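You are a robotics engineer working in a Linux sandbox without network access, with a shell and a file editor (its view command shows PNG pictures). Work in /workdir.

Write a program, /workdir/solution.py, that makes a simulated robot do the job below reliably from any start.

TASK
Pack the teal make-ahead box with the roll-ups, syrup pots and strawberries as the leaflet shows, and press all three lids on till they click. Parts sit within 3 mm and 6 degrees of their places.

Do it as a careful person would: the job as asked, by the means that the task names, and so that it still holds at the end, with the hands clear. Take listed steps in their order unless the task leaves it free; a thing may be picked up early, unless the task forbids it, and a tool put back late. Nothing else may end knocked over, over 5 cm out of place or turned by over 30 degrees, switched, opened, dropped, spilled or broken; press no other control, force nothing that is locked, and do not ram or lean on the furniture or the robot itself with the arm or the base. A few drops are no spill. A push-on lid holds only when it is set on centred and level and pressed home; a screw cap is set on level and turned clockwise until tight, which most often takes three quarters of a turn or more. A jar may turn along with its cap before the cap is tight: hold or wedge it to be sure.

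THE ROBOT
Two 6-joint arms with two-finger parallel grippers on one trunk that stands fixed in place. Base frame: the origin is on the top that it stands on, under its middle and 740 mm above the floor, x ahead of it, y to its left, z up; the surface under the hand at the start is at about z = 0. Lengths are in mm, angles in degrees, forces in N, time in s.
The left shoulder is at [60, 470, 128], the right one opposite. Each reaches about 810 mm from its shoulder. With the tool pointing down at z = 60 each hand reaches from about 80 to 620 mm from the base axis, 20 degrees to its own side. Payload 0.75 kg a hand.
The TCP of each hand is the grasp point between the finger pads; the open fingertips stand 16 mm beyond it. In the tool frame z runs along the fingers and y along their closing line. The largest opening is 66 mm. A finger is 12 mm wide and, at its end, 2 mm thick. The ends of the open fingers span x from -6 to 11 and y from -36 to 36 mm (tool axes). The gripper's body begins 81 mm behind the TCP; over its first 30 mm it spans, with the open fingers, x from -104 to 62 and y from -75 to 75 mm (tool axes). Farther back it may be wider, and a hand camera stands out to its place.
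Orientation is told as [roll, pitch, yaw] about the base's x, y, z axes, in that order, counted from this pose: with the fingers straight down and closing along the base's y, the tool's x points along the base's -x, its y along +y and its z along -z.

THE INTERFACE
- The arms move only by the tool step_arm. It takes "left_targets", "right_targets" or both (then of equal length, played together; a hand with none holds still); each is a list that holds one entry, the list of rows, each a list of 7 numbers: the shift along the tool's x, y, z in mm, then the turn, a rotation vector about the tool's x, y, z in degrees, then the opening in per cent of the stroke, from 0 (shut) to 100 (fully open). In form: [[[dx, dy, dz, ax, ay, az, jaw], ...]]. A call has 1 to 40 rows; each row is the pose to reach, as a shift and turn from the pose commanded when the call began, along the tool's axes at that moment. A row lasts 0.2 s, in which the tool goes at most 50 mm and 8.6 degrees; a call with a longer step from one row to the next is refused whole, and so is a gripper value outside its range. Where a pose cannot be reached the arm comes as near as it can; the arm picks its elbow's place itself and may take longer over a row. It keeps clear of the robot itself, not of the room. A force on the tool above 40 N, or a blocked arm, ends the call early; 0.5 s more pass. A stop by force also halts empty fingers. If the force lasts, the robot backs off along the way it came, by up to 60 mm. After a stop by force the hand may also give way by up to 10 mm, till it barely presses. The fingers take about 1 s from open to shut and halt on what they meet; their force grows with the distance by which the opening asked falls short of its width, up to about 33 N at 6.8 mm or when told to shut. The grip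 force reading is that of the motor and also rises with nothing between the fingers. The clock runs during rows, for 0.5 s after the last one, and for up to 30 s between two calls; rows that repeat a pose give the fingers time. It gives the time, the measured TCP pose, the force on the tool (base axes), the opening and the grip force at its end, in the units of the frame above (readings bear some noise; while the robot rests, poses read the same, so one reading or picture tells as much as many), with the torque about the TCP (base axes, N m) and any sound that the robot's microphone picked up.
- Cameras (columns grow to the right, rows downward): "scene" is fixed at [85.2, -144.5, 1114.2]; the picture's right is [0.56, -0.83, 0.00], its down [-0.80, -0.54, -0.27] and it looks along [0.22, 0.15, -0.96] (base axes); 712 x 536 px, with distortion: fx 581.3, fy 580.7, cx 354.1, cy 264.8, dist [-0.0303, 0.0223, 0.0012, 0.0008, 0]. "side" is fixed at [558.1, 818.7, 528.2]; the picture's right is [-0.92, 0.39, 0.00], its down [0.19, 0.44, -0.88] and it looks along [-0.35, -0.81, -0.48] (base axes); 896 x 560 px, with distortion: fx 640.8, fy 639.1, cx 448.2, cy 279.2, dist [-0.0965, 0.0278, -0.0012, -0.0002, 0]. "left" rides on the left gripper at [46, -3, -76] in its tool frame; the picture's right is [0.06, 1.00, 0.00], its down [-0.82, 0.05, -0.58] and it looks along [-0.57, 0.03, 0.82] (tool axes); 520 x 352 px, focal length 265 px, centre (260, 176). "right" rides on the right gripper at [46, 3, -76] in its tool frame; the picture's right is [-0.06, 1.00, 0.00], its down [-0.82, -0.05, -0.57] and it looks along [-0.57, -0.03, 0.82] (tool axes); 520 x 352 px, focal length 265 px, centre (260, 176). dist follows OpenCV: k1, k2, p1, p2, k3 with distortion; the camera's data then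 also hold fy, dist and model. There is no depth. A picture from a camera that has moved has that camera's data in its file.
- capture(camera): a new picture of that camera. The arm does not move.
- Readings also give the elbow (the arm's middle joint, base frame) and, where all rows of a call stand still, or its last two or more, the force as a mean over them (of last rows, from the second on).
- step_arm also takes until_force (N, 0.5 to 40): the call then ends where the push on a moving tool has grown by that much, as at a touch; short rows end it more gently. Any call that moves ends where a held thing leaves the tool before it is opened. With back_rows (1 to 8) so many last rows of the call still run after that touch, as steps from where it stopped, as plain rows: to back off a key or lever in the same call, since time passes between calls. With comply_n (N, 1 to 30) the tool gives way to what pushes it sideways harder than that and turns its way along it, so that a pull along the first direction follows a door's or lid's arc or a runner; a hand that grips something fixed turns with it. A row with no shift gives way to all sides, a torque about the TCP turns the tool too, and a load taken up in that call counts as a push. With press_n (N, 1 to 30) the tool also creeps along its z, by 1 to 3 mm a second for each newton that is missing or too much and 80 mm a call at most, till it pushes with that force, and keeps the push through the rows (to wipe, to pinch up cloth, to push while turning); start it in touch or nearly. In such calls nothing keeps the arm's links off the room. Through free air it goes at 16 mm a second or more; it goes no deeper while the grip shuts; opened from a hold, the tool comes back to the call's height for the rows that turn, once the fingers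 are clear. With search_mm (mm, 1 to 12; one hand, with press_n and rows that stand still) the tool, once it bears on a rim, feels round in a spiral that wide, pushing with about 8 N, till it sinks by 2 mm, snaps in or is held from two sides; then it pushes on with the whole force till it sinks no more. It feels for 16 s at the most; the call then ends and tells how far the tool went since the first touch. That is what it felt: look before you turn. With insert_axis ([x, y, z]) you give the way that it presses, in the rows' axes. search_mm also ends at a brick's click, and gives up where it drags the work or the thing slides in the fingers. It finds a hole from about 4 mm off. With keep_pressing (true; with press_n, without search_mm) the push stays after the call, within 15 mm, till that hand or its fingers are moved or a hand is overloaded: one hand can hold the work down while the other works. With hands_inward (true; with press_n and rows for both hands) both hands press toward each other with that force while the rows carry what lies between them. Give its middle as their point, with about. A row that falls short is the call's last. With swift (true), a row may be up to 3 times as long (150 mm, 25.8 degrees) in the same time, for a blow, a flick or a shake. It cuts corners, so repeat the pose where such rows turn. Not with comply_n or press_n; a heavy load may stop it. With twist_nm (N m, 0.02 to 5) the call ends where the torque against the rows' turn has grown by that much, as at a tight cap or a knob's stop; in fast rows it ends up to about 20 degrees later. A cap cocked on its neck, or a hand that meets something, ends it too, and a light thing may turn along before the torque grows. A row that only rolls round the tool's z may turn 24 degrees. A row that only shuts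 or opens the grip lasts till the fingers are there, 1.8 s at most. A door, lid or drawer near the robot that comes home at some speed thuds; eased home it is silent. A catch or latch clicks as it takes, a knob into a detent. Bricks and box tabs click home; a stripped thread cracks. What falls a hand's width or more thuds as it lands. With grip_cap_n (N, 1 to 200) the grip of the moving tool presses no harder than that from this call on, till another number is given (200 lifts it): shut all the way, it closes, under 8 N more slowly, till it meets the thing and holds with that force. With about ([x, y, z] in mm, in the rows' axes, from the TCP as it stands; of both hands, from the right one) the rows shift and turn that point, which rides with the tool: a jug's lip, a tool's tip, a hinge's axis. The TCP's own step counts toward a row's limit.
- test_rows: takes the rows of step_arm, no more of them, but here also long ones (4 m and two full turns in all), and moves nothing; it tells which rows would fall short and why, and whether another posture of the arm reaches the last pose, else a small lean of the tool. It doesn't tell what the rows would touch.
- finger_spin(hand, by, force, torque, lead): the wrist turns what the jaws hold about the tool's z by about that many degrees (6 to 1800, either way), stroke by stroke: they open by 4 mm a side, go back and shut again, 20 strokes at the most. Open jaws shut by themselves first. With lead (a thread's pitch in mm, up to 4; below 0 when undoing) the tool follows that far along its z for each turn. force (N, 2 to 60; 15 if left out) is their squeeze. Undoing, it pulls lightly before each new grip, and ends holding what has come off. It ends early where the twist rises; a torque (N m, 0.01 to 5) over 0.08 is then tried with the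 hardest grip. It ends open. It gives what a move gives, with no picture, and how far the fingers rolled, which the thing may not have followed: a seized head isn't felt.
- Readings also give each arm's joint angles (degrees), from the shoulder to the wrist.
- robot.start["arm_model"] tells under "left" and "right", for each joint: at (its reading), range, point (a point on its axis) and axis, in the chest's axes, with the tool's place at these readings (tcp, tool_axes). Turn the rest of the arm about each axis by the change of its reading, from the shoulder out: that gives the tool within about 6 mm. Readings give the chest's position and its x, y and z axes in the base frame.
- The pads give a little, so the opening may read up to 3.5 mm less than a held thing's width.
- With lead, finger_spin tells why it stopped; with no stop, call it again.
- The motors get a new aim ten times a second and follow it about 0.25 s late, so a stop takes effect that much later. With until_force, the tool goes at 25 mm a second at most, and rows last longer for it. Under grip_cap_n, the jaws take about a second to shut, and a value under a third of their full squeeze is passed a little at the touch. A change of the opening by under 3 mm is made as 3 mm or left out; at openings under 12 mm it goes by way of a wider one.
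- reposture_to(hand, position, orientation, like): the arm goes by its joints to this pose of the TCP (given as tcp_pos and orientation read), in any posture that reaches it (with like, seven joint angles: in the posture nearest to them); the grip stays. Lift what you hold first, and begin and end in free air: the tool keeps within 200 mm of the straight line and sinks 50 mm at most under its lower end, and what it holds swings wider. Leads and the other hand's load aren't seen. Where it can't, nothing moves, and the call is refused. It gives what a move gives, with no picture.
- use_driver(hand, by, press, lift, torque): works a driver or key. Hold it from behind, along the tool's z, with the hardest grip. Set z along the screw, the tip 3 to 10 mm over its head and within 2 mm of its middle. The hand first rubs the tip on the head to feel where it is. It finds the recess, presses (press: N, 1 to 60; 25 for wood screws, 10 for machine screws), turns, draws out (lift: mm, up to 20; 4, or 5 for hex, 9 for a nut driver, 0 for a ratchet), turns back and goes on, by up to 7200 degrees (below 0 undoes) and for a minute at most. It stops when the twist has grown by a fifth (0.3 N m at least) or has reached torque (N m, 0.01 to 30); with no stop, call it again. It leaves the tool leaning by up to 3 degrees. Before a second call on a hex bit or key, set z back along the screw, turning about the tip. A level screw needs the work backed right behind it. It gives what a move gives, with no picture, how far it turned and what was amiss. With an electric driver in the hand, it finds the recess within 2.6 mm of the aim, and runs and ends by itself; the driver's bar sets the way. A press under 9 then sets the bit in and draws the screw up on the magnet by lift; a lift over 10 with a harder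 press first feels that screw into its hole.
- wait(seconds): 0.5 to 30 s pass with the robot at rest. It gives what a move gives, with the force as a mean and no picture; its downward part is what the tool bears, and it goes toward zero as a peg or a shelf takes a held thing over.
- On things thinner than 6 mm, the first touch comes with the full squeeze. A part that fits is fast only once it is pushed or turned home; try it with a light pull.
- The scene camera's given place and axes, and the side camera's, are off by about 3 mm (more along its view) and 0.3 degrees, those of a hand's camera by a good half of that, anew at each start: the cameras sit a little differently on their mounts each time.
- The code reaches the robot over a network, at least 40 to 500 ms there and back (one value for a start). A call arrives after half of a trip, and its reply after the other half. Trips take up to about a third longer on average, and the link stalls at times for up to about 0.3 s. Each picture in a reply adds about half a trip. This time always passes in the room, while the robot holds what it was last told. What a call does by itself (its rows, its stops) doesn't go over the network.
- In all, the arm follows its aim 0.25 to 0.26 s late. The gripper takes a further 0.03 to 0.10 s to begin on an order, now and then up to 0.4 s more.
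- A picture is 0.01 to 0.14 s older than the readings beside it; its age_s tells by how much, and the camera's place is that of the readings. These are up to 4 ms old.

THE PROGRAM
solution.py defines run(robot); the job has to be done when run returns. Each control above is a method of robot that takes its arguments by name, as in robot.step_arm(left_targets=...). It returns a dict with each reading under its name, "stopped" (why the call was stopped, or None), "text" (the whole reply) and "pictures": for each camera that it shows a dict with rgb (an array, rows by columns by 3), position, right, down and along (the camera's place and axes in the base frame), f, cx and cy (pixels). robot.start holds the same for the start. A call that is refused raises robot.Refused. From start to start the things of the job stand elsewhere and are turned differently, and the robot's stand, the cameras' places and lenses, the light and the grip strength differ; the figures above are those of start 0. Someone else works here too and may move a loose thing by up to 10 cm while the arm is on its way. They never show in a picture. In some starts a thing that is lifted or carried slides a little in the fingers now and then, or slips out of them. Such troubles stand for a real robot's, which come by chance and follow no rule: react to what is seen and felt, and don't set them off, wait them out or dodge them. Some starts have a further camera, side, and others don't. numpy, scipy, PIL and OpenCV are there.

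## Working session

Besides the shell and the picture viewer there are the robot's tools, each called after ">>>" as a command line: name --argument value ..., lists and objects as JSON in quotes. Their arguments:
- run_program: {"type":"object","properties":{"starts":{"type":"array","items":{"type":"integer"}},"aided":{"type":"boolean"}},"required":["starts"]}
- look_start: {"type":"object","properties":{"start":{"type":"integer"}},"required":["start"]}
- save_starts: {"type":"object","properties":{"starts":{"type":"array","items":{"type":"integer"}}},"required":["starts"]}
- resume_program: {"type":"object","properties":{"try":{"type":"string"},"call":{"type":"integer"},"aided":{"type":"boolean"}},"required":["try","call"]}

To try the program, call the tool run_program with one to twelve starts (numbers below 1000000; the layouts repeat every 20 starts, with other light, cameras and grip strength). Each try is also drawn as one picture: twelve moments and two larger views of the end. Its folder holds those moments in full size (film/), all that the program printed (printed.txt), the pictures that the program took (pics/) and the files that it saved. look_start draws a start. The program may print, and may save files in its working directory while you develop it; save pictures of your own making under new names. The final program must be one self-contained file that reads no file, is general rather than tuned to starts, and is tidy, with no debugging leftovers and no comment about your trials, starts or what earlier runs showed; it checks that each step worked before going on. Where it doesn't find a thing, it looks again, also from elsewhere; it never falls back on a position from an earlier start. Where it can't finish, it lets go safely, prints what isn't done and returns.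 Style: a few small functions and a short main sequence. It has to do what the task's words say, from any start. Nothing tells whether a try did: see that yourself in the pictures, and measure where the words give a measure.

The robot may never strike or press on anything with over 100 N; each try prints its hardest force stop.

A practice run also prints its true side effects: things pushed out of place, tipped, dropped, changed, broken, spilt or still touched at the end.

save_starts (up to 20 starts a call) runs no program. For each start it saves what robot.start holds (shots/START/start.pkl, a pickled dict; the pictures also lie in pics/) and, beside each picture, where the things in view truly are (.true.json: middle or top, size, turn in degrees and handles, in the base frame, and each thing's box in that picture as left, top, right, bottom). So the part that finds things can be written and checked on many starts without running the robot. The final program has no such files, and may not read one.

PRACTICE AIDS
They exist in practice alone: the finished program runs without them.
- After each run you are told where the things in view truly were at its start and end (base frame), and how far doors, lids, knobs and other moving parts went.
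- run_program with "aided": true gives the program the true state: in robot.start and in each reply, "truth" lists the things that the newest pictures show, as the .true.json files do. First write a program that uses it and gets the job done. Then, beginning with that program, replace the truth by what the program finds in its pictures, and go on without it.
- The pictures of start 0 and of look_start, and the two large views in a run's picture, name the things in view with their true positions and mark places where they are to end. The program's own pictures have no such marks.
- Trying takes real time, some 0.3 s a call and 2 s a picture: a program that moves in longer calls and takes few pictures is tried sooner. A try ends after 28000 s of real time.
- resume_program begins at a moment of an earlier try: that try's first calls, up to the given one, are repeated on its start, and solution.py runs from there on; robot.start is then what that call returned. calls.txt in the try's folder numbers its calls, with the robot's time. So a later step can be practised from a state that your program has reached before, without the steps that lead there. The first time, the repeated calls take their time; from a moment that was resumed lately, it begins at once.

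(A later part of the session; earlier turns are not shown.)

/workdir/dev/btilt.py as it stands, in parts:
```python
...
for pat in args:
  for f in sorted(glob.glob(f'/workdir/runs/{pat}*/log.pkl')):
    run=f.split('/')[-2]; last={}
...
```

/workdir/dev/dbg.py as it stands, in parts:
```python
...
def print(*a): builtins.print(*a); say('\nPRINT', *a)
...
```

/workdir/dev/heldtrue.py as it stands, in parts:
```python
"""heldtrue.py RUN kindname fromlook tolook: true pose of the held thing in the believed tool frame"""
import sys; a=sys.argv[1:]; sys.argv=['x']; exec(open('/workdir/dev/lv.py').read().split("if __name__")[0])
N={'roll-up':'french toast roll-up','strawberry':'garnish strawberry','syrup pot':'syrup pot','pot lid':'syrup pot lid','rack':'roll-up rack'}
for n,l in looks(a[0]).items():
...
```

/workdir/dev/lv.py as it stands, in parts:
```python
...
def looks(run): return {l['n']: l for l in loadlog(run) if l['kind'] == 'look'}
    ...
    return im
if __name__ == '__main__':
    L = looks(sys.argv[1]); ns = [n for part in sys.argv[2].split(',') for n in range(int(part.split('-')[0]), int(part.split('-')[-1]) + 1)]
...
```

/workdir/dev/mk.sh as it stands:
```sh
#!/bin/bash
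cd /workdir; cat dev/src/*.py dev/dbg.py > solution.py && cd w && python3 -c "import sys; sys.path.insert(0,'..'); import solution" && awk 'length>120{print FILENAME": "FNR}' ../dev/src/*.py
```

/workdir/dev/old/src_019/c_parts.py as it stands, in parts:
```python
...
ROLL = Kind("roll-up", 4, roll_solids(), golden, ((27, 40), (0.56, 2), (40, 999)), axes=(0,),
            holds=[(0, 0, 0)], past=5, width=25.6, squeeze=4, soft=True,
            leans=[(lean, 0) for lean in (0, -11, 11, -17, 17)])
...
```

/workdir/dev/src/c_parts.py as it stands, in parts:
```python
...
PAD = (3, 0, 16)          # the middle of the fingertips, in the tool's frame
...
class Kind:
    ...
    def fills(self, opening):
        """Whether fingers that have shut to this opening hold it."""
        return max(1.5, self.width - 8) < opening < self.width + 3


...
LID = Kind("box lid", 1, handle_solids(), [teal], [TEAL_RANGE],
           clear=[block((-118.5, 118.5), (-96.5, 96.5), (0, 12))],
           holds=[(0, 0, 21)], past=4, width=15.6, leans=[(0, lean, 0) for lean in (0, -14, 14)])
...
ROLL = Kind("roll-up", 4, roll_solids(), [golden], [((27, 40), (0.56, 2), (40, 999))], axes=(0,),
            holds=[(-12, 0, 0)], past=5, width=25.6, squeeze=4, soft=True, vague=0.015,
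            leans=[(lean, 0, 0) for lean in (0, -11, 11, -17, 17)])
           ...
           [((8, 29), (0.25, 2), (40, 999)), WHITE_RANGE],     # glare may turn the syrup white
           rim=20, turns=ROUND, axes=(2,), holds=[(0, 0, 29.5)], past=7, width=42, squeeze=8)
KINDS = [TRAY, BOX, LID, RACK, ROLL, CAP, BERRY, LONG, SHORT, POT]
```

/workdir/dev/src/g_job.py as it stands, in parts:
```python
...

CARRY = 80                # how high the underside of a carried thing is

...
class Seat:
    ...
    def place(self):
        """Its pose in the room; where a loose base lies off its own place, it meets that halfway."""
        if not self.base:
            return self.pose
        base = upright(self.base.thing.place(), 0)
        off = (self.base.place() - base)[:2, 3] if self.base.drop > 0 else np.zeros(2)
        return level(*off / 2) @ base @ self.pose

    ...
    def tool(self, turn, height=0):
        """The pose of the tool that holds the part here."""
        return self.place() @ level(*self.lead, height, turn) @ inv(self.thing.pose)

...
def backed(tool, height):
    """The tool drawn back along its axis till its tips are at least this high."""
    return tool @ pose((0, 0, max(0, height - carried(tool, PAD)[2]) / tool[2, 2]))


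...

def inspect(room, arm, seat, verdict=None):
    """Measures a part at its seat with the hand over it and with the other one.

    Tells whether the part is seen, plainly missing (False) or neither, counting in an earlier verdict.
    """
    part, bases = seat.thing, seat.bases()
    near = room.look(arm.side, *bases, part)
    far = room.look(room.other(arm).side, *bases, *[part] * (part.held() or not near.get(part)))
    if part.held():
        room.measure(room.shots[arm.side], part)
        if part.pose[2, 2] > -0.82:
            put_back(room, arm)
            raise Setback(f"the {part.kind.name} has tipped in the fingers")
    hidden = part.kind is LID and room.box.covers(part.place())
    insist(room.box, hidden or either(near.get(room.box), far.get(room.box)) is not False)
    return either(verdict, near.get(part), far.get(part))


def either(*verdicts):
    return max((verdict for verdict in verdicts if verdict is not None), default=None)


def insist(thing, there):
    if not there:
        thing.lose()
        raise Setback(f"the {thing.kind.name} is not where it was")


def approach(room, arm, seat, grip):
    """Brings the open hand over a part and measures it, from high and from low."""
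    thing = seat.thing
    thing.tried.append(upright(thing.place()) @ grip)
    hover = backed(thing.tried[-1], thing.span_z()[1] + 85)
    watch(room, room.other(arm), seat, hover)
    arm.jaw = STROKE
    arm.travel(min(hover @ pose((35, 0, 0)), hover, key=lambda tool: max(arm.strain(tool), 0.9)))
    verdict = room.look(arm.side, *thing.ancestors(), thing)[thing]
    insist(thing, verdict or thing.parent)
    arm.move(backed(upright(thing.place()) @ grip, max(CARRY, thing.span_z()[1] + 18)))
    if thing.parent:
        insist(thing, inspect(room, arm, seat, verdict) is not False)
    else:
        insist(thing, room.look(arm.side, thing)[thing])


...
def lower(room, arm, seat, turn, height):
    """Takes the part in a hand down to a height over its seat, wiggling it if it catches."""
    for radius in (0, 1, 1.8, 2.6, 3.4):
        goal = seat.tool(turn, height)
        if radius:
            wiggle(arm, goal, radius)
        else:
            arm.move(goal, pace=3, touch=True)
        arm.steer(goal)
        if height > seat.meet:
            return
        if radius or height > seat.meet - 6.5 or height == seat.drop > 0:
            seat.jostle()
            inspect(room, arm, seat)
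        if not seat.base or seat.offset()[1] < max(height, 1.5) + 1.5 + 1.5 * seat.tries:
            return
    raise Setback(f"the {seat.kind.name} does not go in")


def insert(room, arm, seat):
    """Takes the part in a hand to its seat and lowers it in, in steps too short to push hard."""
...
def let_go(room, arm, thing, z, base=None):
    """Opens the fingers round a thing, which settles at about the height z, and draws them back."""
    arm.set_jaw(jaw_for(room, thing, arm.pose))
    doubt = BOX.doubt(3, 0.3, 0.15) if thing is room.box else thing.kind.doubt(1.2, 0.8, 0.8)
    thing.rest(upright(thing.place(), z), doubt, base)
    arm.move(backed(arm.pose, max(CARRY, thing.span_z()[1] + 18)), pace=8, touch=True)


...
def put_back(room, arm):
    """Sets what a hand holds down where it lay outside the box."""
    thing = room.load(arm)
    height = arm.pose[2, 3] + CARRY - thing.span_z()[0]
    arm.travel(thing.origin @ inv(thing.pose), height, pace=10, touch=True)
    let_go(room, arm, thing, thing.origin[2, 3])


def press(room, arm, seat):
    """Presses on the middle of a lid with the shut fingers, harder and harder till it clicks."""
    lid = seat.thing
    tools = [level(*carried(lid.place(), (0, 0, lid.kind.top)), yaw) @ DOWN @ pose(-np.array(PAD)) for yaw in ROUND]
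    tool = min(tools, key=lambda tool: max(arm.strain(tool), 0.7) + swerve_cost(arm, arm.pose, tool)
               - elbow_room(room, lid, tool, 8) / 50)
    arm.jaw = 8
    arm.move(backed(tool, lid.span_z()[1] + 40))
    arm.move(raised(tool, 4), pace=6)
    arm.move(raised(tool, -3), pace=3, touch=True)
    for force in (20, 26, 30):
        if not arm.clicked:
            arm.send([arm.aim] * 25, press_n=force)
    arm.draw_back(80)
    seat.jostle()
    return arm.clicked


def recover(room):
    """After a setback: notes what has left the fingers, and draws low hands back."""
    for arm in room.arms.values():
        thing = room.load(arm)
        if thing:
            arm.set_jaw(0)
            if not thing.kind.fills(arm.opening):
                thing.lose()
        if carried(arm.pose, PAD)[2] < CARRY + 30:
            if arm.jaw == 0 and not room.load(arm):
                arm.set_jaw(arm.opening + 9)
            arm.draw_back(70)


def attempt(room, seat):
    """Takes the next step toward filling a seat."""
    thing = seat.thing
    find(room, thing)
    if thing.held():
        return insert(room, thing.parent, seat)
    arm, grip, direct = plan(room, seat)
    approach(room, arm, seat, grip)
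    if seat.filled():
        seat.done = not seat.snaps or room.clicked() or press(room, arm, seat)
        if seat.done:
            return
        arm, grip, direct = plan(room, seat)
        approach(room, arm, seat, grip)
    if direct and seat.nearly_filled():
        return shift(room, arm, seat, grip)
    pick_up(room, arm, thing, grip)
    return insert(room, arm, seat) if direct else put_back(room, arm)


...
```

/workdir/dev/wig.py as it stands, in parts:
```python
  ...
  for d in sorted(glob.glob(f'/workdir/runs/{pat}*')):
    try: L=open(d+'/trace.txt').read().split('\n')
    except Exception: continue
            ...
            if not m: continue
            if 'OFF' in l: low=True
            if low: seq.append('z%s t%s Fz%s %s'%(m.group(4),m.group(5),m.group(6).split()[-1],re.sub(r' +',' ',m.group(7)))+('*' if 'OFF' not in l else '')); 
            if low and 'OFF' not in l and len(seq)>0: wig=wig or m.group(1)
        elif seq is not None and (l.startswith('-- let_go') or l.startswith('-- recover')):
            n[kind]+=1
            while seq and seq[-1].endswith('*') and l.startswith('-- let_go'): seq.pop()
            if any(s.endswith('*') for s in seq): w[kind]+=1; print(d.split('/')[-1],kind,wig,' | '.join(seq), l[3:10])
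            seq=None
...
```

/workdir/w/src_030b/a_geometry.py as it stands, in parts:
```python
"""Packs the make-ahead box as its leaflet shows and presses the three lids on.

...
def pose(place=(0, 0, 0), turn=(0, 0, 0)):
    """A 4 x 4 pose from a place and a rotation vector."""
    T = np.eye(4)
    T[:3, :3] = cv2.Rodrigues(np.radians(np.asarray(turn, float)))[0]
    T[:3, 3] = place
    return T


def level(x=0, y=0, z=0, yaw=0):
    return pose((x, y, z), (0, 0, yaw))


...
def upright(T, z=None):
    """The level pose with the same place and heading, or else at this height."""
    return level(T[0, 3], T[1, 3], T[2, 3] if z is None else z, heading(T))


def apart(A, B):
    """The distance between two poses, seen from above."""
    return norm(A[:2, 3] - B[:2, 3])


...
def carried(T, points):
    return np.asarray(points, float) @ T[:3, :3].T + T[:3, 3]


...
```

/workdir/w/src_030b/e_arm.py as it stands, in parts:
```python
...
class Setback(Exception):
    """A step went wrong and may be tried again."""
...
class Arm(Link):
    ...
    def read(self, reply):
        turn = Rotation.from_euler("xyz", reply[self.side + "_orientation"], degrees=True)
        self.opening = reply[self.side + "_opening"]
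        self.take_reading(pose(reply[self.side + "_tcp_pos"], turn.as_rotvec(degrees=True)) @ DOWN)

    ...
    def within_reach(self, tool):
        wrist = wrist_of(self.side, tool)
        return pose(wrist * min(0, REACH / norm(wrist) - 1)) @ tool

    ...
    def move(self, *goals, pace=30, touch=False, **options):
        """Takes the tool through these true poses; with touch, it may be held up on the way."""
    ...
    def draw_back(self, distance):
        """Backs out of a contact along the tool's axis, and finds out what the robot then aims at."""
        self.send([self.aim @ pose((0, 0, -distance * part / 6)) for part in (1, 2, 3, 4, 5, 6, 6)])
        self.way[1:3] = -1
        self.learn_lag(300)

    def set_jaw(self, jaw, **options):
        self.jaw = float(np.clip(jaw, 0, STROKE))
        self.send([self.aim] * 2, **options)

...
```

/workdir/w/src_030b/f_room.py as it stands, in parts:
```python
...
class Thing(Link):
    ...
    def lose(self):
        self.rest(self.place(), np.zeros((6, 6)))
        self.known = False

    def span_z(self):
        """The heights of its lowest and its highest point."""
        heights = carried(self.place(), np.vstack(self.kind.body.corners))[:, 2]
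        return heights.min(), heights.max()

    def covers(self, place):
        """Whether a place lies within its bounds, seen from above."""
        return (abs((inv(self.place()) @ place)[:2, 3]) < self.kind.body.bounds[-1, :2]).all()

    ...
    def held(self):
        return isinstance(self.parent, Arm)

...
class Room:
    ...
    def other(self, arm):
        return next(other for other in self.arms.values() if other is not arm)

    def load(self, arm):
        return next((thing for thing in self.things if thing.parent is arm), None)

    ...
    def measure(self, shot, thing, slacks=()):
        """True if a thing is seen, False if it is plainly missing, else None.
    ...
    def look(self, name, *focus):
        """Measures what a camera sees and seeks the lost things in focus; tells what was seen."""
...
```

```bash
cd /workdir && python3 - <<'EOF'
import re
s=open('dev/wig.py').read()
s=s.replace("            if 'OFF' in l: low=True\n","            if 'OFF' in l: low=True\n            if not low: continue\n")
s=s.replace("""seq.append('z%s t%s Fz%s %s'%(m.group(4),m.group(5),m.group(6).split()[-1],re.sub(r' +',' ',m.group(7)))+('*' if 'OFF' not in l else '')); ""","""seq.append('z%s t%s Fz%s m%s'%(m.group(4),m.group(5),m.group(6).split()[-1],m.group(7)[1:-1].split()[-1])+('*' if 'OFF' not in l else ''))""")
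s=s.replace("        elif seq is not None and (l.startswith('-- let_go')","        elif seq and l.startswith('LOOK') and 'OFF' in l: seq[-1]=seq[-1].rstrip('*')\n        elif seq is not None and (l.startswith('-- let_go')")
s=s.replace("print(d.split('/')[-1],kind,wig,' | '.join(seq), l[3:10])","k=[i for i,x in enumerate(seq) if x.endswith('*')]; print(d.split('/')[-1],kind,wig,' | '.join(seq[max(0,k[0]-1):k[-1]+3]), l[3:10])")
open('dev/wig.py','w').write(s)
EOF
python3 dev/wig.py 027 028 029 030 031 | cut -c1-300 | tail -40
```

```text
028_start41 long divider 76 z93.7 t20.2 Fz3.2 m1.7 | z87.0 t20.0 Fz4.3 m2.5* | z87.2 t14.2 Fz0.5 m3.7* | z87.7 t8.2 Fz-0.3 m3.9* | z87.0 t2.5 Fz-1.1 m3.3* | z87.0 t4.2 Fz-0.5 m3.5* recover
028_start41 long divider 102 z92.1 t12.5 Fz3.7 m0.6 | z85.2 t12.7 Fz3.5 m1.2* | z81.6 t19.9 Fz2.1 m-1.* | z79.7 t30.1 Fz2.9 m-2.1* | z76.4 t42.3 Fz1.0 m-2.1* | z79.4 t54.1 Fz1.6 m1.5* recover
028_start41 long divider 174 z91.5 t68.8 Fz10.6 m9.3 | z91.4 t69.0 Fz19.5 m16.7* | z91.1 t68.8 Fz17.7 m17.6* | z91.9 t69.7 Fz20.4 m18.9* | z91.5 t69.3 Fz18.5 m18.6* | z70.9 t69.3 Fz-0.7 m-1.9 | z65.6 t69.6 Fz-0.2 m-0.1 let_go 
029_start41 short divider 126 z85.9 t0.3 Fz0.6 m-0.6 | z82.8 t0.6 Fz7.2 m3.8* | z82.6 t0.6 Fz10.2 m3.6* | z79.9 t0.2 Fz9.3 m0.9 | z78.7 t0.2 Fz15.5 m6.8* | z78.1 t0.4 Fz14.8 m6.2* | z77.7 t0.8 Fz12.8 m5.8* | z76.7 t0.8 Fz12.3 m4.8* | z75.4 t3.6 Fz8.0 m5.* recover
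029_start53 short divider 127 z86.3 t1.0 Fz2.3 m-1.4 | z82.8 t1.2 Fz8.6 m2.6* | z82.4 t1.5 Fz10.5 m2.1* | z82.5 t1.4 Fz6.8 m2.3 | z70.1 t0.8 Fz-0.1 m-3.1 let_go 
029_start57 pot lid 453 z55.6 t0.7 Fz0.5 m-0.7 | z50.0 t0.4 Fz2.4 m1.2* | z49.3 t4.5 Fz-0.7 m0.3* | z48.1 t0.5 Fz1.4 m0.1 | z47.8 t1.1 Fz0.0 m1.5 let_go 
030_start59 syrup pot 323 z57.8 t0.6 Fz-0.5 m8.1 | z47.8 t0.4 Fz0.1 m5.6* | z52.7 t0.4 Fz0.3 m10.5* | z45.6 t0.7 Fz-0.5 m3.5* | z53.2 t0.5 Fz-1.8 m11.* | z48.1 t0.5 Fz-0.7 m6.* recover
030_start60 syrup pot 344 z48.8 t1.0 Fz-0.6 m-3. | z47.6 t0.6 Fz-0.1 m3.3* | z51.5 t0.5 Fz-1.2 m7.3* | z41.3 t4.3 Fz0.0 m-2.4 | z41.0 t4.7 Fz2.6 m1.2 let_go 
030_start62 short divider 122 z88.0 t19.6 Fz-0.9 m-0.3 | z85.3 t19.9 Fz9.5 m4.5* | z85.2 t20.2 Fz8.1 m4.4* | z85.2 t20.2 Fz7.2 m4.4* | z83.3 t19.9 Fz0.3 m2.4 | z75.5 t20.0 Fz2.5 m1.7 | z70.1 t20.0 Fz1.3 m3.2* | z68.9 t19.7 Fz-0.2 m2. | z60.6 t19.6 Fz1.0 m0.8 let_go 
030_start63 long divider 130 z82.6 t0.4 Fz0.3 m0. | z79.2 t0.5 Fz1.4 m3.7* | z76.3 t0.3 Fz1.2 m0.8 | z71.6 t0.7 Fz1.0 m3.1* | z70.0 t0.6 Fz0.3 m1.5 | z62.0 t0.5 Fz-0.7 m0.5 let_go 
030_start64 syrup pot 323 z50.0 t0.9 Fz-0.5 m-0.9 | z47.1 t0.5 Fz0.7 m3.6* | z43.8 t0.7 Fz1.9 m0.3 | z43.2 t0.9 Fz0.3 m2. let_go 
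030_start65 rack 161 z99.9 t0.2 Fz-0.3 m-0. | z94.3 t0.4 Fz3.9 m1.9* | z96.0 t1.7 Fz3.4 m3.7* | z90.2 t2.8 Fz-1.3 m-2.1 | z83.9 t1.1 Fz0.1 m-1. let_go 
031_start58 rack 153 z77.9 t0.7 Fz3.3 m0.3 | z73.1 t0.3 Fz5.5 m2.5* | z70.4 t0.9 Fz4.8 m-0.2* | z71.4 t7.2 Fz1.7 m1.4* | z72.1 t11.7 Fz3.3 m2.8* | z68.3 t15.5 Fz-0.2 m-0.5 | z61.3 t17.8 Fz-0.6 m-0.3 let_go 
031_start59 rack 154 z78.9 t0.8 Fz1.2 m0.4 | z75.4 t0.4 Fz6.7 m4.* | z72.9 t0.6 Fz5.3 m1.5* | z75.2 t3.4 Fz4.4 m4.2* | z69.8 t4.8 Fz-0.9 m-1. | z65.2 t6.5 Fz-1.8 m1.5 let_go 
031_start59 syrup pot 366 z52.7 t0.9 Fz-1.4 m1.9 | z48.8 t0.2 Fz0.7 m5.4* | z44.2 t0.8 Fz-0.6 m0.8 | z41.6 t1.0 Fz2.2 m0.4 let_go 
031_start61 syrup pot 349 z51.8 t0.5 Fz-0.9 m3.4 | z44.1 t0.4 Fz0.4 m3.2* | z46.6 t0.5 Fz-0.8 m5.8* | z43.8 t3.8 Fz3.8 m3.5* | z38.7 t5.5 Fz3.4 m-1.4* | z32.1 t12.0 Fz4.8 m-2.3 recover
031_start61 syrup pot 375 z40.1 t12.3 Fz0.2 m-1.9 | z34.3 t12.4 Fz-0.1 m-0.2* | z27.7 t20.9 Fz-2.7 m2.3 | z27.3 t21.2 Fz4.3 m4. let_go 
031_start67 long divider 80 z86.0 t20.2 Fz-1.5 m0.7 | z81.4 t20.2 Fz3.8 m3.5* | z80.2 t22.5 Fz4.6 m1.4* | z75.6 t25.3 Fz0.0 m-2.9 | z72.1 t28.6 Fz0.6 m0.6 let_go 
031_start69 long divider 85 z86.3 t20.0 Fz0.1 m1.1 | z80.3 t20.4 Fz8.6 m2.6* | z78.7 t19.8 Fz-0.6 m1. | z73.0 t19.9 Fz1.0 m2.3 | z64.3 t20.1 Fz1.5 m0.5 | z60.1 t20.1 Fz0.5 m3.3* | z58.2 t19.7 Fz0.4 m1.5 | z51.6 t19.7 Fz0.5 m1.9 let_go 
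Counter({'roll-up': 179, 'syrup pot': 84, 'pot lid': 78, 'strawberry': 78, 'long divider': 49, 'box': 47, 'short divider': 46, 'rack': 46, 'box lid': 40}) Counter({'long divider': 6, 'syrup pot': 6, 'short divider': 3, 'rack': 3, 'pot lid': 1})
```

```bash
cd /workdir && cat > dev/final.py <<'EOF'
"""final.py RUNPREFIX...: true and believed misses of the loose parts in the box's frame, just before the box lid is fetched"""
import sys; a=sys.argv[1:]; sys.argv=['x']; exec(open('/workdir/dev/lv.py').read().split("if __name__")[0])
import re
G={'rack':('roll-up rack',[(-54,0)]),'roll-up':('french toast roll-up',[(-54,y) for y in (64.15,-64.15,26.1,-26.1)]),'syrup pot':('syrup pot',[(83.5,47),(83.5,-47)]),'strawberry':('garnish strawberry',[(36.8,47),(36.8,-47)]),
   'long divider':('long divider',[(9,0)]),'short divider':('short divider',[(61.5,0)])}
R={}
for pat in a:
  for f in sorted(glob.glob(f'/workdir/runs/{pat}*/log.pkl')):
    run=f.split('/')[-2]; tr=open(f.replace('log.pkl','trace.txt')).read()
    if '-- fill box lid' not in tr: continue
    n=int(re.findall(r'LOOK (\d+)',tr[:tr.index('-- fill box lid')])[-1]); L=looks(run); line=''
    for k,(name,gs) in G.items():
        for g in gs:
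            P=[]
            for m in range(n-4 if k=='strawberry' else n-25,n+12):
                T=L[m]['truth'] if m in L else None
                b=[t for t in T or [] if t['name']=='make-ahead box']
                if b:
                    B=inv(level(*b[0]['centre'],b[0]['yaw'])); P+=[p[:2]-g for t in T if t['name']==name for p in [carried(B,t['centre'])] if norm(p[:2]-g)<8]
            th=L[n]['things']; B=inv([t for t in th if t[0]=='box'][0][1]); q=[p[:2]-g for t in th if t[0]==k for p in [(B@t[1])[:3,3]] if norm(p[:2]-g)<8]
            if P and q:
                R.setdefault((k,g),[]).append([*np.mean(P,0),*q[0]])
                if k in('rack','roll-up','strawberry'): line+=' %s(%.1f %.1f|%.1f %.1f)'%(k[0:2],*np.mean(P,0),*q[0])
    print(run[:3]+run[9:],line)
for k,v in R.items():
    v=np.array(v); e=norm(v[:,:2],axis=1); print(k,len(v),'true',v[:,:2].mean(0),v[:,:2].std(0),'believed',v[:,2:].mean(0),v[:,2:].std(0),'diff sd',(v[:,:2]-v[:,2:]).std(0),'max %.1f'%e.max())
EOF
python3 dev/final.py 030 031
```

```text
03043  ra(-0.6 1.0|-0.5 0.7) ro(-0.6 -0.2|-1.0 0.0) ro(-1.6 1.2|-1.3 1.1) ro(-0.6 1.9|-0.7 2.1) ro(-1.6 1.1|-1.0 1.1) st(0.2 0.9|0.9 -0.5) st(-0.1 1.9|0.4 1.1)
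03059  ra(0.1 -0.8|0.8 0.4) ro(-0.0 -1.1|1.0 3.3) ro(1.7 -0.7|1.2 -0.2) ro(0.7 -0.9|0.8 -0.1) ro(0.6 -1.7|0.7 -0.7) st(-3.6 -0.4|-1.9 -0.8) st(0.1 0.6|1.0 0.3)
03062  ra(0.0 1.0|-0.1 0.6) ro(0.6 -1.2|1.0 2.9) ro(0.0 0.2|-0.3 0.0) ro(-0.4 -0.1|-0.2 -0.2) ro(-0.4 -0.6|-0.7 -0.4) st(0.2 0.0|0.7 -1.6) st(-0.8 0.9|-1.1 0.6)
03063  ra(-0.4 -0.7|-0.7 -0.4) ro(-0.7 0.1|-1.7 -0.8) ro(-1.0 -1.6|-1.8 -1.0) ro(-1.4 -1.8|-1.5 -1.2) ro(-1.4 -1.6|-1.5 -1.0) st(-0.8 -0.1|-0.1 -1.4) st(-0.3 1.8|-0.5 1.2)
03064  ra(-1.0 0.0|-1.5 0.1) ro(-1.1 -1.1|-1.3 0.8) ro(-0.9 -0.8|-1.7 -0.5) ro(-0.3 -1.1|-0.6 -0.7) ro(-1.0 -0.9|-1.4 -0.6) st(0.2 -0.9|0.4 -1.3) st(0.2 1.1|-0.2 0.4)
03065  ra(-1.0 1.0|-1.2 0.9) ro(0.0 1.5|-0.6 1.8) ro(-0.0 0.1|0.0 0.1) ro(0.2 1.9|0.1 1.8) ro(-0.8 2.1|-0.7 2.5) st(2.5 -3.5|0.2 -0.8) st(0.2 0.4|-0.1 0.6)
03158  ra(0.6 -0.4|0.4 -0.2) ro(1.0 -0.5|0.7 1.8) ro(1.9 -1.2|1.2 -1.2) ro(1.2 -1.5|0.9 -0.9) ro(0.6 -1.3|0.0 -0.9) st(0.0 -0.6|0.4 -1.0) st(0.4 1.3|0.1 0.7)
03159  ra(0.0 -0.7|0.3 -0.2) ro(0.9 -1.9|1.9 2.2) ro(1.1 -1.6|0.2 -0.7) ro(0.6 -1.8|1.0 -0.5) ro(0.5 -1.6|0.7 -0.7) st(0.4 0.7|1.0 0.0) st(1.0 0.7|1.2 0.8)
03165  ra(-1.0 0.2|-0.8 0.5) ro(0.0 1.1|-0.3 1.7) ro(-0.2 1.4|-0.5 1.7) ro(-1.0 -0.9|-0.9 -0.6) ro(-0.2 1.3|-0.7 2.1) st(0.2 0.0|0.4 -0.2) st(0.2 1.0|0.3 0.9)
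03166  ra(-1.0 0.2|-1.2 0.9) ro(-2.1 -0.9|-1.2 4.8) ro(-0.3 0.3|-0.5 0.5) ro(-2.0 1.1|-1.5 1.9) ro(-0.5 0.3|-0.8 0.4) st(0.0 0.4|1.4 -0.6) st(0.4 1.3|0.4 1.2)
03167  ra(0.0 0.0|0.2 -0.0) ro(0.0 -1.2|-0.2 -0.5) ro(-1.6 0.0|-0.9 1.6) ro(0.4 -1.1|1.2 -0.6) ro(0.0 -0.9|0.2 -0.6) st(0.2 -1.0|0.7 -1.2) st(-0.8 1.0|0.2 1.5)
03168  ra(-1.0 -0.6|-1.3 -0.5) ro(-0.8 0.2|-1.6 2.6) ro(-1.2 -1.5|-1.3 -1.3) ro(0.6 -1.8|0.3 -1.3) ro(0.3 -0.3|0.1 0.0) st(-0.2 -1.3|-0.4 -1.4) st(-1.4 0.7|-0.6 0.4)
03170  ra(-0.6 0.2|-0.4 0.4) ro(-0.9 -0.9|-1.0 2.9) ro(-1.1 -0.7|-0.8 -0.6) ro(-0.6 -0.9|0.3 -0.1) ro(-0.5 -0.7|-0.5 -0.5) st(-0.0 -1.6|-0.2 -1.5) st(-1.6 -1.6|-0.8 -1.1)
('rack', (-54, 0)) 13 true [-0.45  0.02] [0.54 0.64] believed [-0.45  0.25] [0.7  0.46] diff sd [0.32 0.4 ] max 1.4
('roll-up', (-54, 64.15)) 13 true [-0.28 -0.46] [0.85 0.92] believed [-0.34  1.82] [1.09 1.54] diff sd [0.64 1.94] max 2.3
('roll-up', (-54, -64.15)) 13 true [-0.25 -0.38] [1.16 0.95] believed [-0.48 -0.04] [0.94 0.96] diff sd [0.49 0.45] max 2.3
('roll-up', (-54, 26.1)) 13 true [-0.2  -0.54] [0.87 1.28] believed [-0.06 -0.03] [0.88 1.15] diff sd [0.36 0.37] max 2.3
('roll-up', (-54, -26.1)) 13 true [-0.33 -0.38] [0.69 1.18] believed [-0.43  0.06] [0.68 1.1 ] diff sd [0.32 0.29] max 2.2
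('syrup pot', (83.5, 47)) 13 true [-1.   -0.11] [0.51 0.46] believed [-0.53  0.19] [0.63 0.49] diff sd [0.45 0.41] max 1.7
('syrup pot', (83.5, -47)) 13 true [-1.37  0.21] [0.62 0.56] believed [-0.98  0.15] [0.49 0.45] diff sd [0.4  0.38] max 2.7
('strawberry', (36.8, 47)) 13 true [-0.05 -0.58] [1.25 1.1 ] believed [ 0.27 -0.93] [0.79 0.5 ] diff sd [0.91 1.01] max 4.3
('strawberry', (36.8, -47)) 13 true [-0.18  0.86] [0.74 0.82] believed [0.02 0.66] [0.65 0.6 ] diff sd [0.49 0.43] max 2.3
('long divider', (9, 0)) 13 true [-1.13 -0.08] [0.35 0.44] believed [-1.09  0.16] [0.37 0.33] diff sd [0.23 0.3 ] max 2.0
('short divider', (61.5, 0)) 13 true [-1.29 -0.04] [0.58 0.68] believed [-0.71  0.07] [0.65 0.49] diff sd [0.35 0.32] max 2.4
```

```bash
cd /workdir && cat > dev/heldno.py <<'EOF'
"""heldno.py RUNPREFIX...: inspections in which neither camera saw the held part"""
import sys; a=sys.argv[1:]; sys.argv=['x']; exec(open('/workdir/dev/lv.py').read().split("if __name__")[0])
n=0
for pat in a:
  for f in sorted(glob.glob(f'/workdir/runs/{pat}*/log.pkl')):
    run=f.split('/')[-2]; L=looks(run); out=[]
    for k,l in L.items():
        h=[t for t in l['things'] if t[2]==l['name']]; m=L.get(k+1)
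        if h and m and m['name']!=l['name']:
            g=[t for t in m['things'] if t[2]==l['name']]
            if g:
                n+=1
                if not h[0][3] and not g[0][3]: out.append((k,h[0][0],h[0][3],g[0][3]))
    if out: print(run,out)
print(n)
EOF
python3 dev/heldno.py 028 029 030 031 | cut -c1-400
```

```text
028_start41 [(54, 'long divider', False, False), (64, 'long divider', None, None), (66, 'long divider', None, None), (68, 'long divider', None, None)]
031_start60 [(109, 'roll-up', False, False)]
031_start61 [(144, 'syrup pot', False, None), (146, 'syrup pot', False, False), (148, 'syrup pot', False, False), (152, 'syrup pot', None, False), (175, 'syrup pot', None, False), (177, 'syrup pot', None, False), (179, 'syrup pot', None, False)]
031_start69 [(113, 'roll-up', False, False)]
1754
```

```bash
cd /workdir && cp -r dev/src w/src_031 && python3 - <<'EOF'
import sys; sys.path.insert(0,'/workdir/dev'); from ed import *
sub('c_','holds=[(-12, 0, 0)], past=5','holds=[(0, 0, 0)], past=5')
sub('c_','holds=[(0, 0, 29.5)], past=7, width=42, squeeze=8)','holds=[(0, 0, 29.5)], past=7, width=42, squeeze=8,\n           leans=[(0, lean, 0) for lean in (0, -12)])')
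sub('g_','CARRY = 80                # how high the underside of a carried thing is','CLEAR = 80                # at this height the fingertips pass over everything\nCARRY = 100               # how high the underside of a carried thing is')
sub('g_','arm.move(backed(upright(thing.place()) @ grip, max(CARRY, thing.span_z()[1] + 18)))','arm.move(backed(upright(thing.place()) @ grip, max(CLEAR, thing.span_z()[1] + 18)))')
sub('g_','arm.move(backed(arm.pose, max(CARRY, thing.span_z()[1] + 18)), pace=8, touch=True)','arm.move(backed(arm.pose, max(CLEAR, thing.span_z()[1] + 18)), pace=8, touch=True)')
cut('g_','def inspect(room','def either(','''def inspect(room, arm, seat, verdict=None):
    """Measures a part at its seat with the hand over it and with the other one.

    Tells whether the part is seen, plainly missing (False) or neither, counting in an earlier verdict.
    """
    part, bases = seat.thing, seat.bases()
    near = room.look(arm.side, *bases, part)
    far = room.look(room.other(arm).side, *bases, *[part] * (part.held() or not near.get(part)))
    verdict = either(verdict, near.get(part), far.get(part))
    if part.held():
        verdict = either(verdict, room.measure(room.shots[arm.side], part))
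        if verdict is False or part.pose[2, 2] > -0.82:
            give_up_hold(room, arm)
    hidden = part.kind is LID and room.box.covers(part.place())
    insist(room.box, hidden or either(near.get(room.box), far.get(room.box)) is not False)
    return verdict


''')
sub('g_','''        goal = seat.tool(turn, height)
        if radius:
''','''        goal = seat.tool(turn, height)
        if apart(goal, arm.within_reach(goal)) > 5:
            give_up_hold(room, arm)
        if radius:
''')
sub('g_','''def press(room, arm, seat):''','''def give_up_hold(room, arm):
    """Puts back a part that has tipped in the fingers, so that it can be taken afresh."""
    name = room.load(arm).kind.name
    put_back(room, arm)
    raise Setback(f"the {name} has tipped in the fingers")


def press(room, arm, seat):''')
cut('g_','def recover(room):','def attempt(room','''def recover(room):
    """After a setback: notes what has left the fingers, and draws low hands back."""
    for arm in [*room.arms.values()] * 2:
        thing = room.load(arm)
        with suppress(Setback):
            if thing:
                arm.set_jaw(0)
                if not thing.kind.fills(arm.opening):
                    thing.lose()
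            if carried(arm.pose, PAD)[2] < CLEAR + 15:
                if arm.jaw == 0 and not room.load(arm):
                    arm.set_jaw(arm.opening + 9)
                arm.draw_back(70)


''')
EOF
grep -n "CARRY\|CLEAR" dev/src/*.py; cat dev/src/a_geometry.py | sed -n 1,110p
```

```text
dev/src/g_job.py:88:CLEAR = 80                # at this height the fingertips pass over everything
dev/src/g_job.py:89:CARRY = 100               # how high the underside of a carried thing is
dev/src/g_job.py:177:    strain = max(arm.strain(tool), arm.strain(raised(tool, CARRY)))
dev/src/g_job.py:267:    arm.move(backed(upright(thing.place()) @ grip, max(CLEAR, thing.span_z()[1] + 18)))
dev/src/g_job.py:311:    top = CARRY - seat.pose[2, 3] - seat.kind.bottom
dev/src/g_job.py:312:    arm.move(raised(arm.pose, max(0, CARRY - thing.span_z()[0])), pace=10, touch=True)
dev/src/g_job.py:366:    arm.move(backed(arm.pose, max(CLEAR, thing.span_z()[1] + 18)), pace=8, touch=True)
dev/src/g_job.py:391:    height = arm.pose[2, 3] + CARRY - thing.span_z()[0]
dev/src/g_job.py:430:            if carried(arm.pose, PAD)[2] < CLEAR + 15:
"""Packs the make-ahead box as its leaflet shows and presses the three lids on.

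The scene camera finds the things; the hand cameras measure them by matching
outlines of known shapes. The same pictures calibrate the arms, whose motor
readings are some degrees off. Lengths are in mm, angles in degrees.
"""
from collections import namedtuple
from contextlib import suppress
from dataclasses import dataclass
from functools import lru_cache
from itertools import islice, product

import cv2
import numpy as np
from numpy.linalg import inv, norm
from scipy import ndimage
from scipy.linalg import block_diag
from scipy.signal import fftconvolve
from scipy.spatial import ConvexHull
from scipy.spatial.transform import Rotation


# ---------------------------------------------------------------- geometry

def pose(place=(0, 0, 0), turn=(0, 0, 0)):
    """A 4 x 4 pose from a place and a rotation vector."""
    T = np.eye(4)
    T[:3, :3] = cv2.Rodrigues(np.radians(np.asarray(turn, float)))[0]
    T[:3, 3] = place
    return T


def level(x=0, y=0, z=0, yaw=0):
    return pose((x, y, z), (0, 0, yaw))


def twist(T):
    """The place and the rotation vector of a pose, as six numbers."""
    return np.r_[T[:3, 3], Rotation.from_matrix(T[:3, :3]).as_rotvec(degrees=True)]


def nudged(T, step):
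    return T @ pose(step[:3], step[3:])


DOWN = pose(turn=(0, 180, 0))


def raised(T, height):
    return level(z=height) @ T


def adjoint(T):
    """Turns small steps of the frame T into steps of the frame that T is told in."""
    R = T[:3, :3]
    return np.block([[R, np.radians(np.cross(T[:3, 3], R, axisb=0, axisc=0))], [0 * R, R]])


def heading(T):
    return np.degrees(np.arctan2(T[1, 0], T[0, 0]))


def upright(T, z=None):
    """The level pose with the same place and heading, or else at this height."""
    return level(T[0, 3], T[1, 3], T[2, 3] if z is None else z, heading(T))


def apart(A, B):
    """The distance between two poses, seen from above."""
    return norm(A[:2, 3] - B[:2, 3])


def wrap(angle, period=360):
    return (angle + period / 2) % period - period / 2


def carried(T, points):
    return np.asarray(points, float) @ T[:3, :3].T + T[:3, 3]


def variances(*spreads):
    return np.diag(np.square(np.array(spreads, float)))


def block(xs, ys, zs):
    return np.array([(x, y, z) for x in xs for y in ys for z in zs], float)


def lathe(profile, sides=32):
    """The corners of a round solid from its (radius, height) profile."""
    a = np.arange(sides) * 2 * np.pi / sides
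    return np.vstack([np.c_[r * np.cos(a), r * np.sin(a), np.full(sides, z)] for r, z in profile])


def rounded(x, y, radius, profile, steps=3):
    """Copies of an (outset, height) profile round a rectangle with round corners."""
    out, z = np.array(profile, float).T
    loop = []
    for k, (sx, sy) in enumerate([(1, 1), (-1, 1), (-1, -1), (1, -1)]):
        for a in (k + np.linspace(0, 1, steps + 1)) * np.pi / 2:
            loop.append(np.c_[sx * (x - radius) + (radius + out) * np.cos(a),
                              sy * (y - radius) + (radius + out) * np.sin(a), z])
    return loop


def wall(loop):
    """The convex pieces between neighbouring profiles of a closed loop."""
    return [np.r_[a, b] for a, b in zip(loop, loop[1:] + loop[:1]) if norm(a - b) > 1e-6]
```

```bash
cd /workdir && dev/mk.sh
```

```text
(no output)
```

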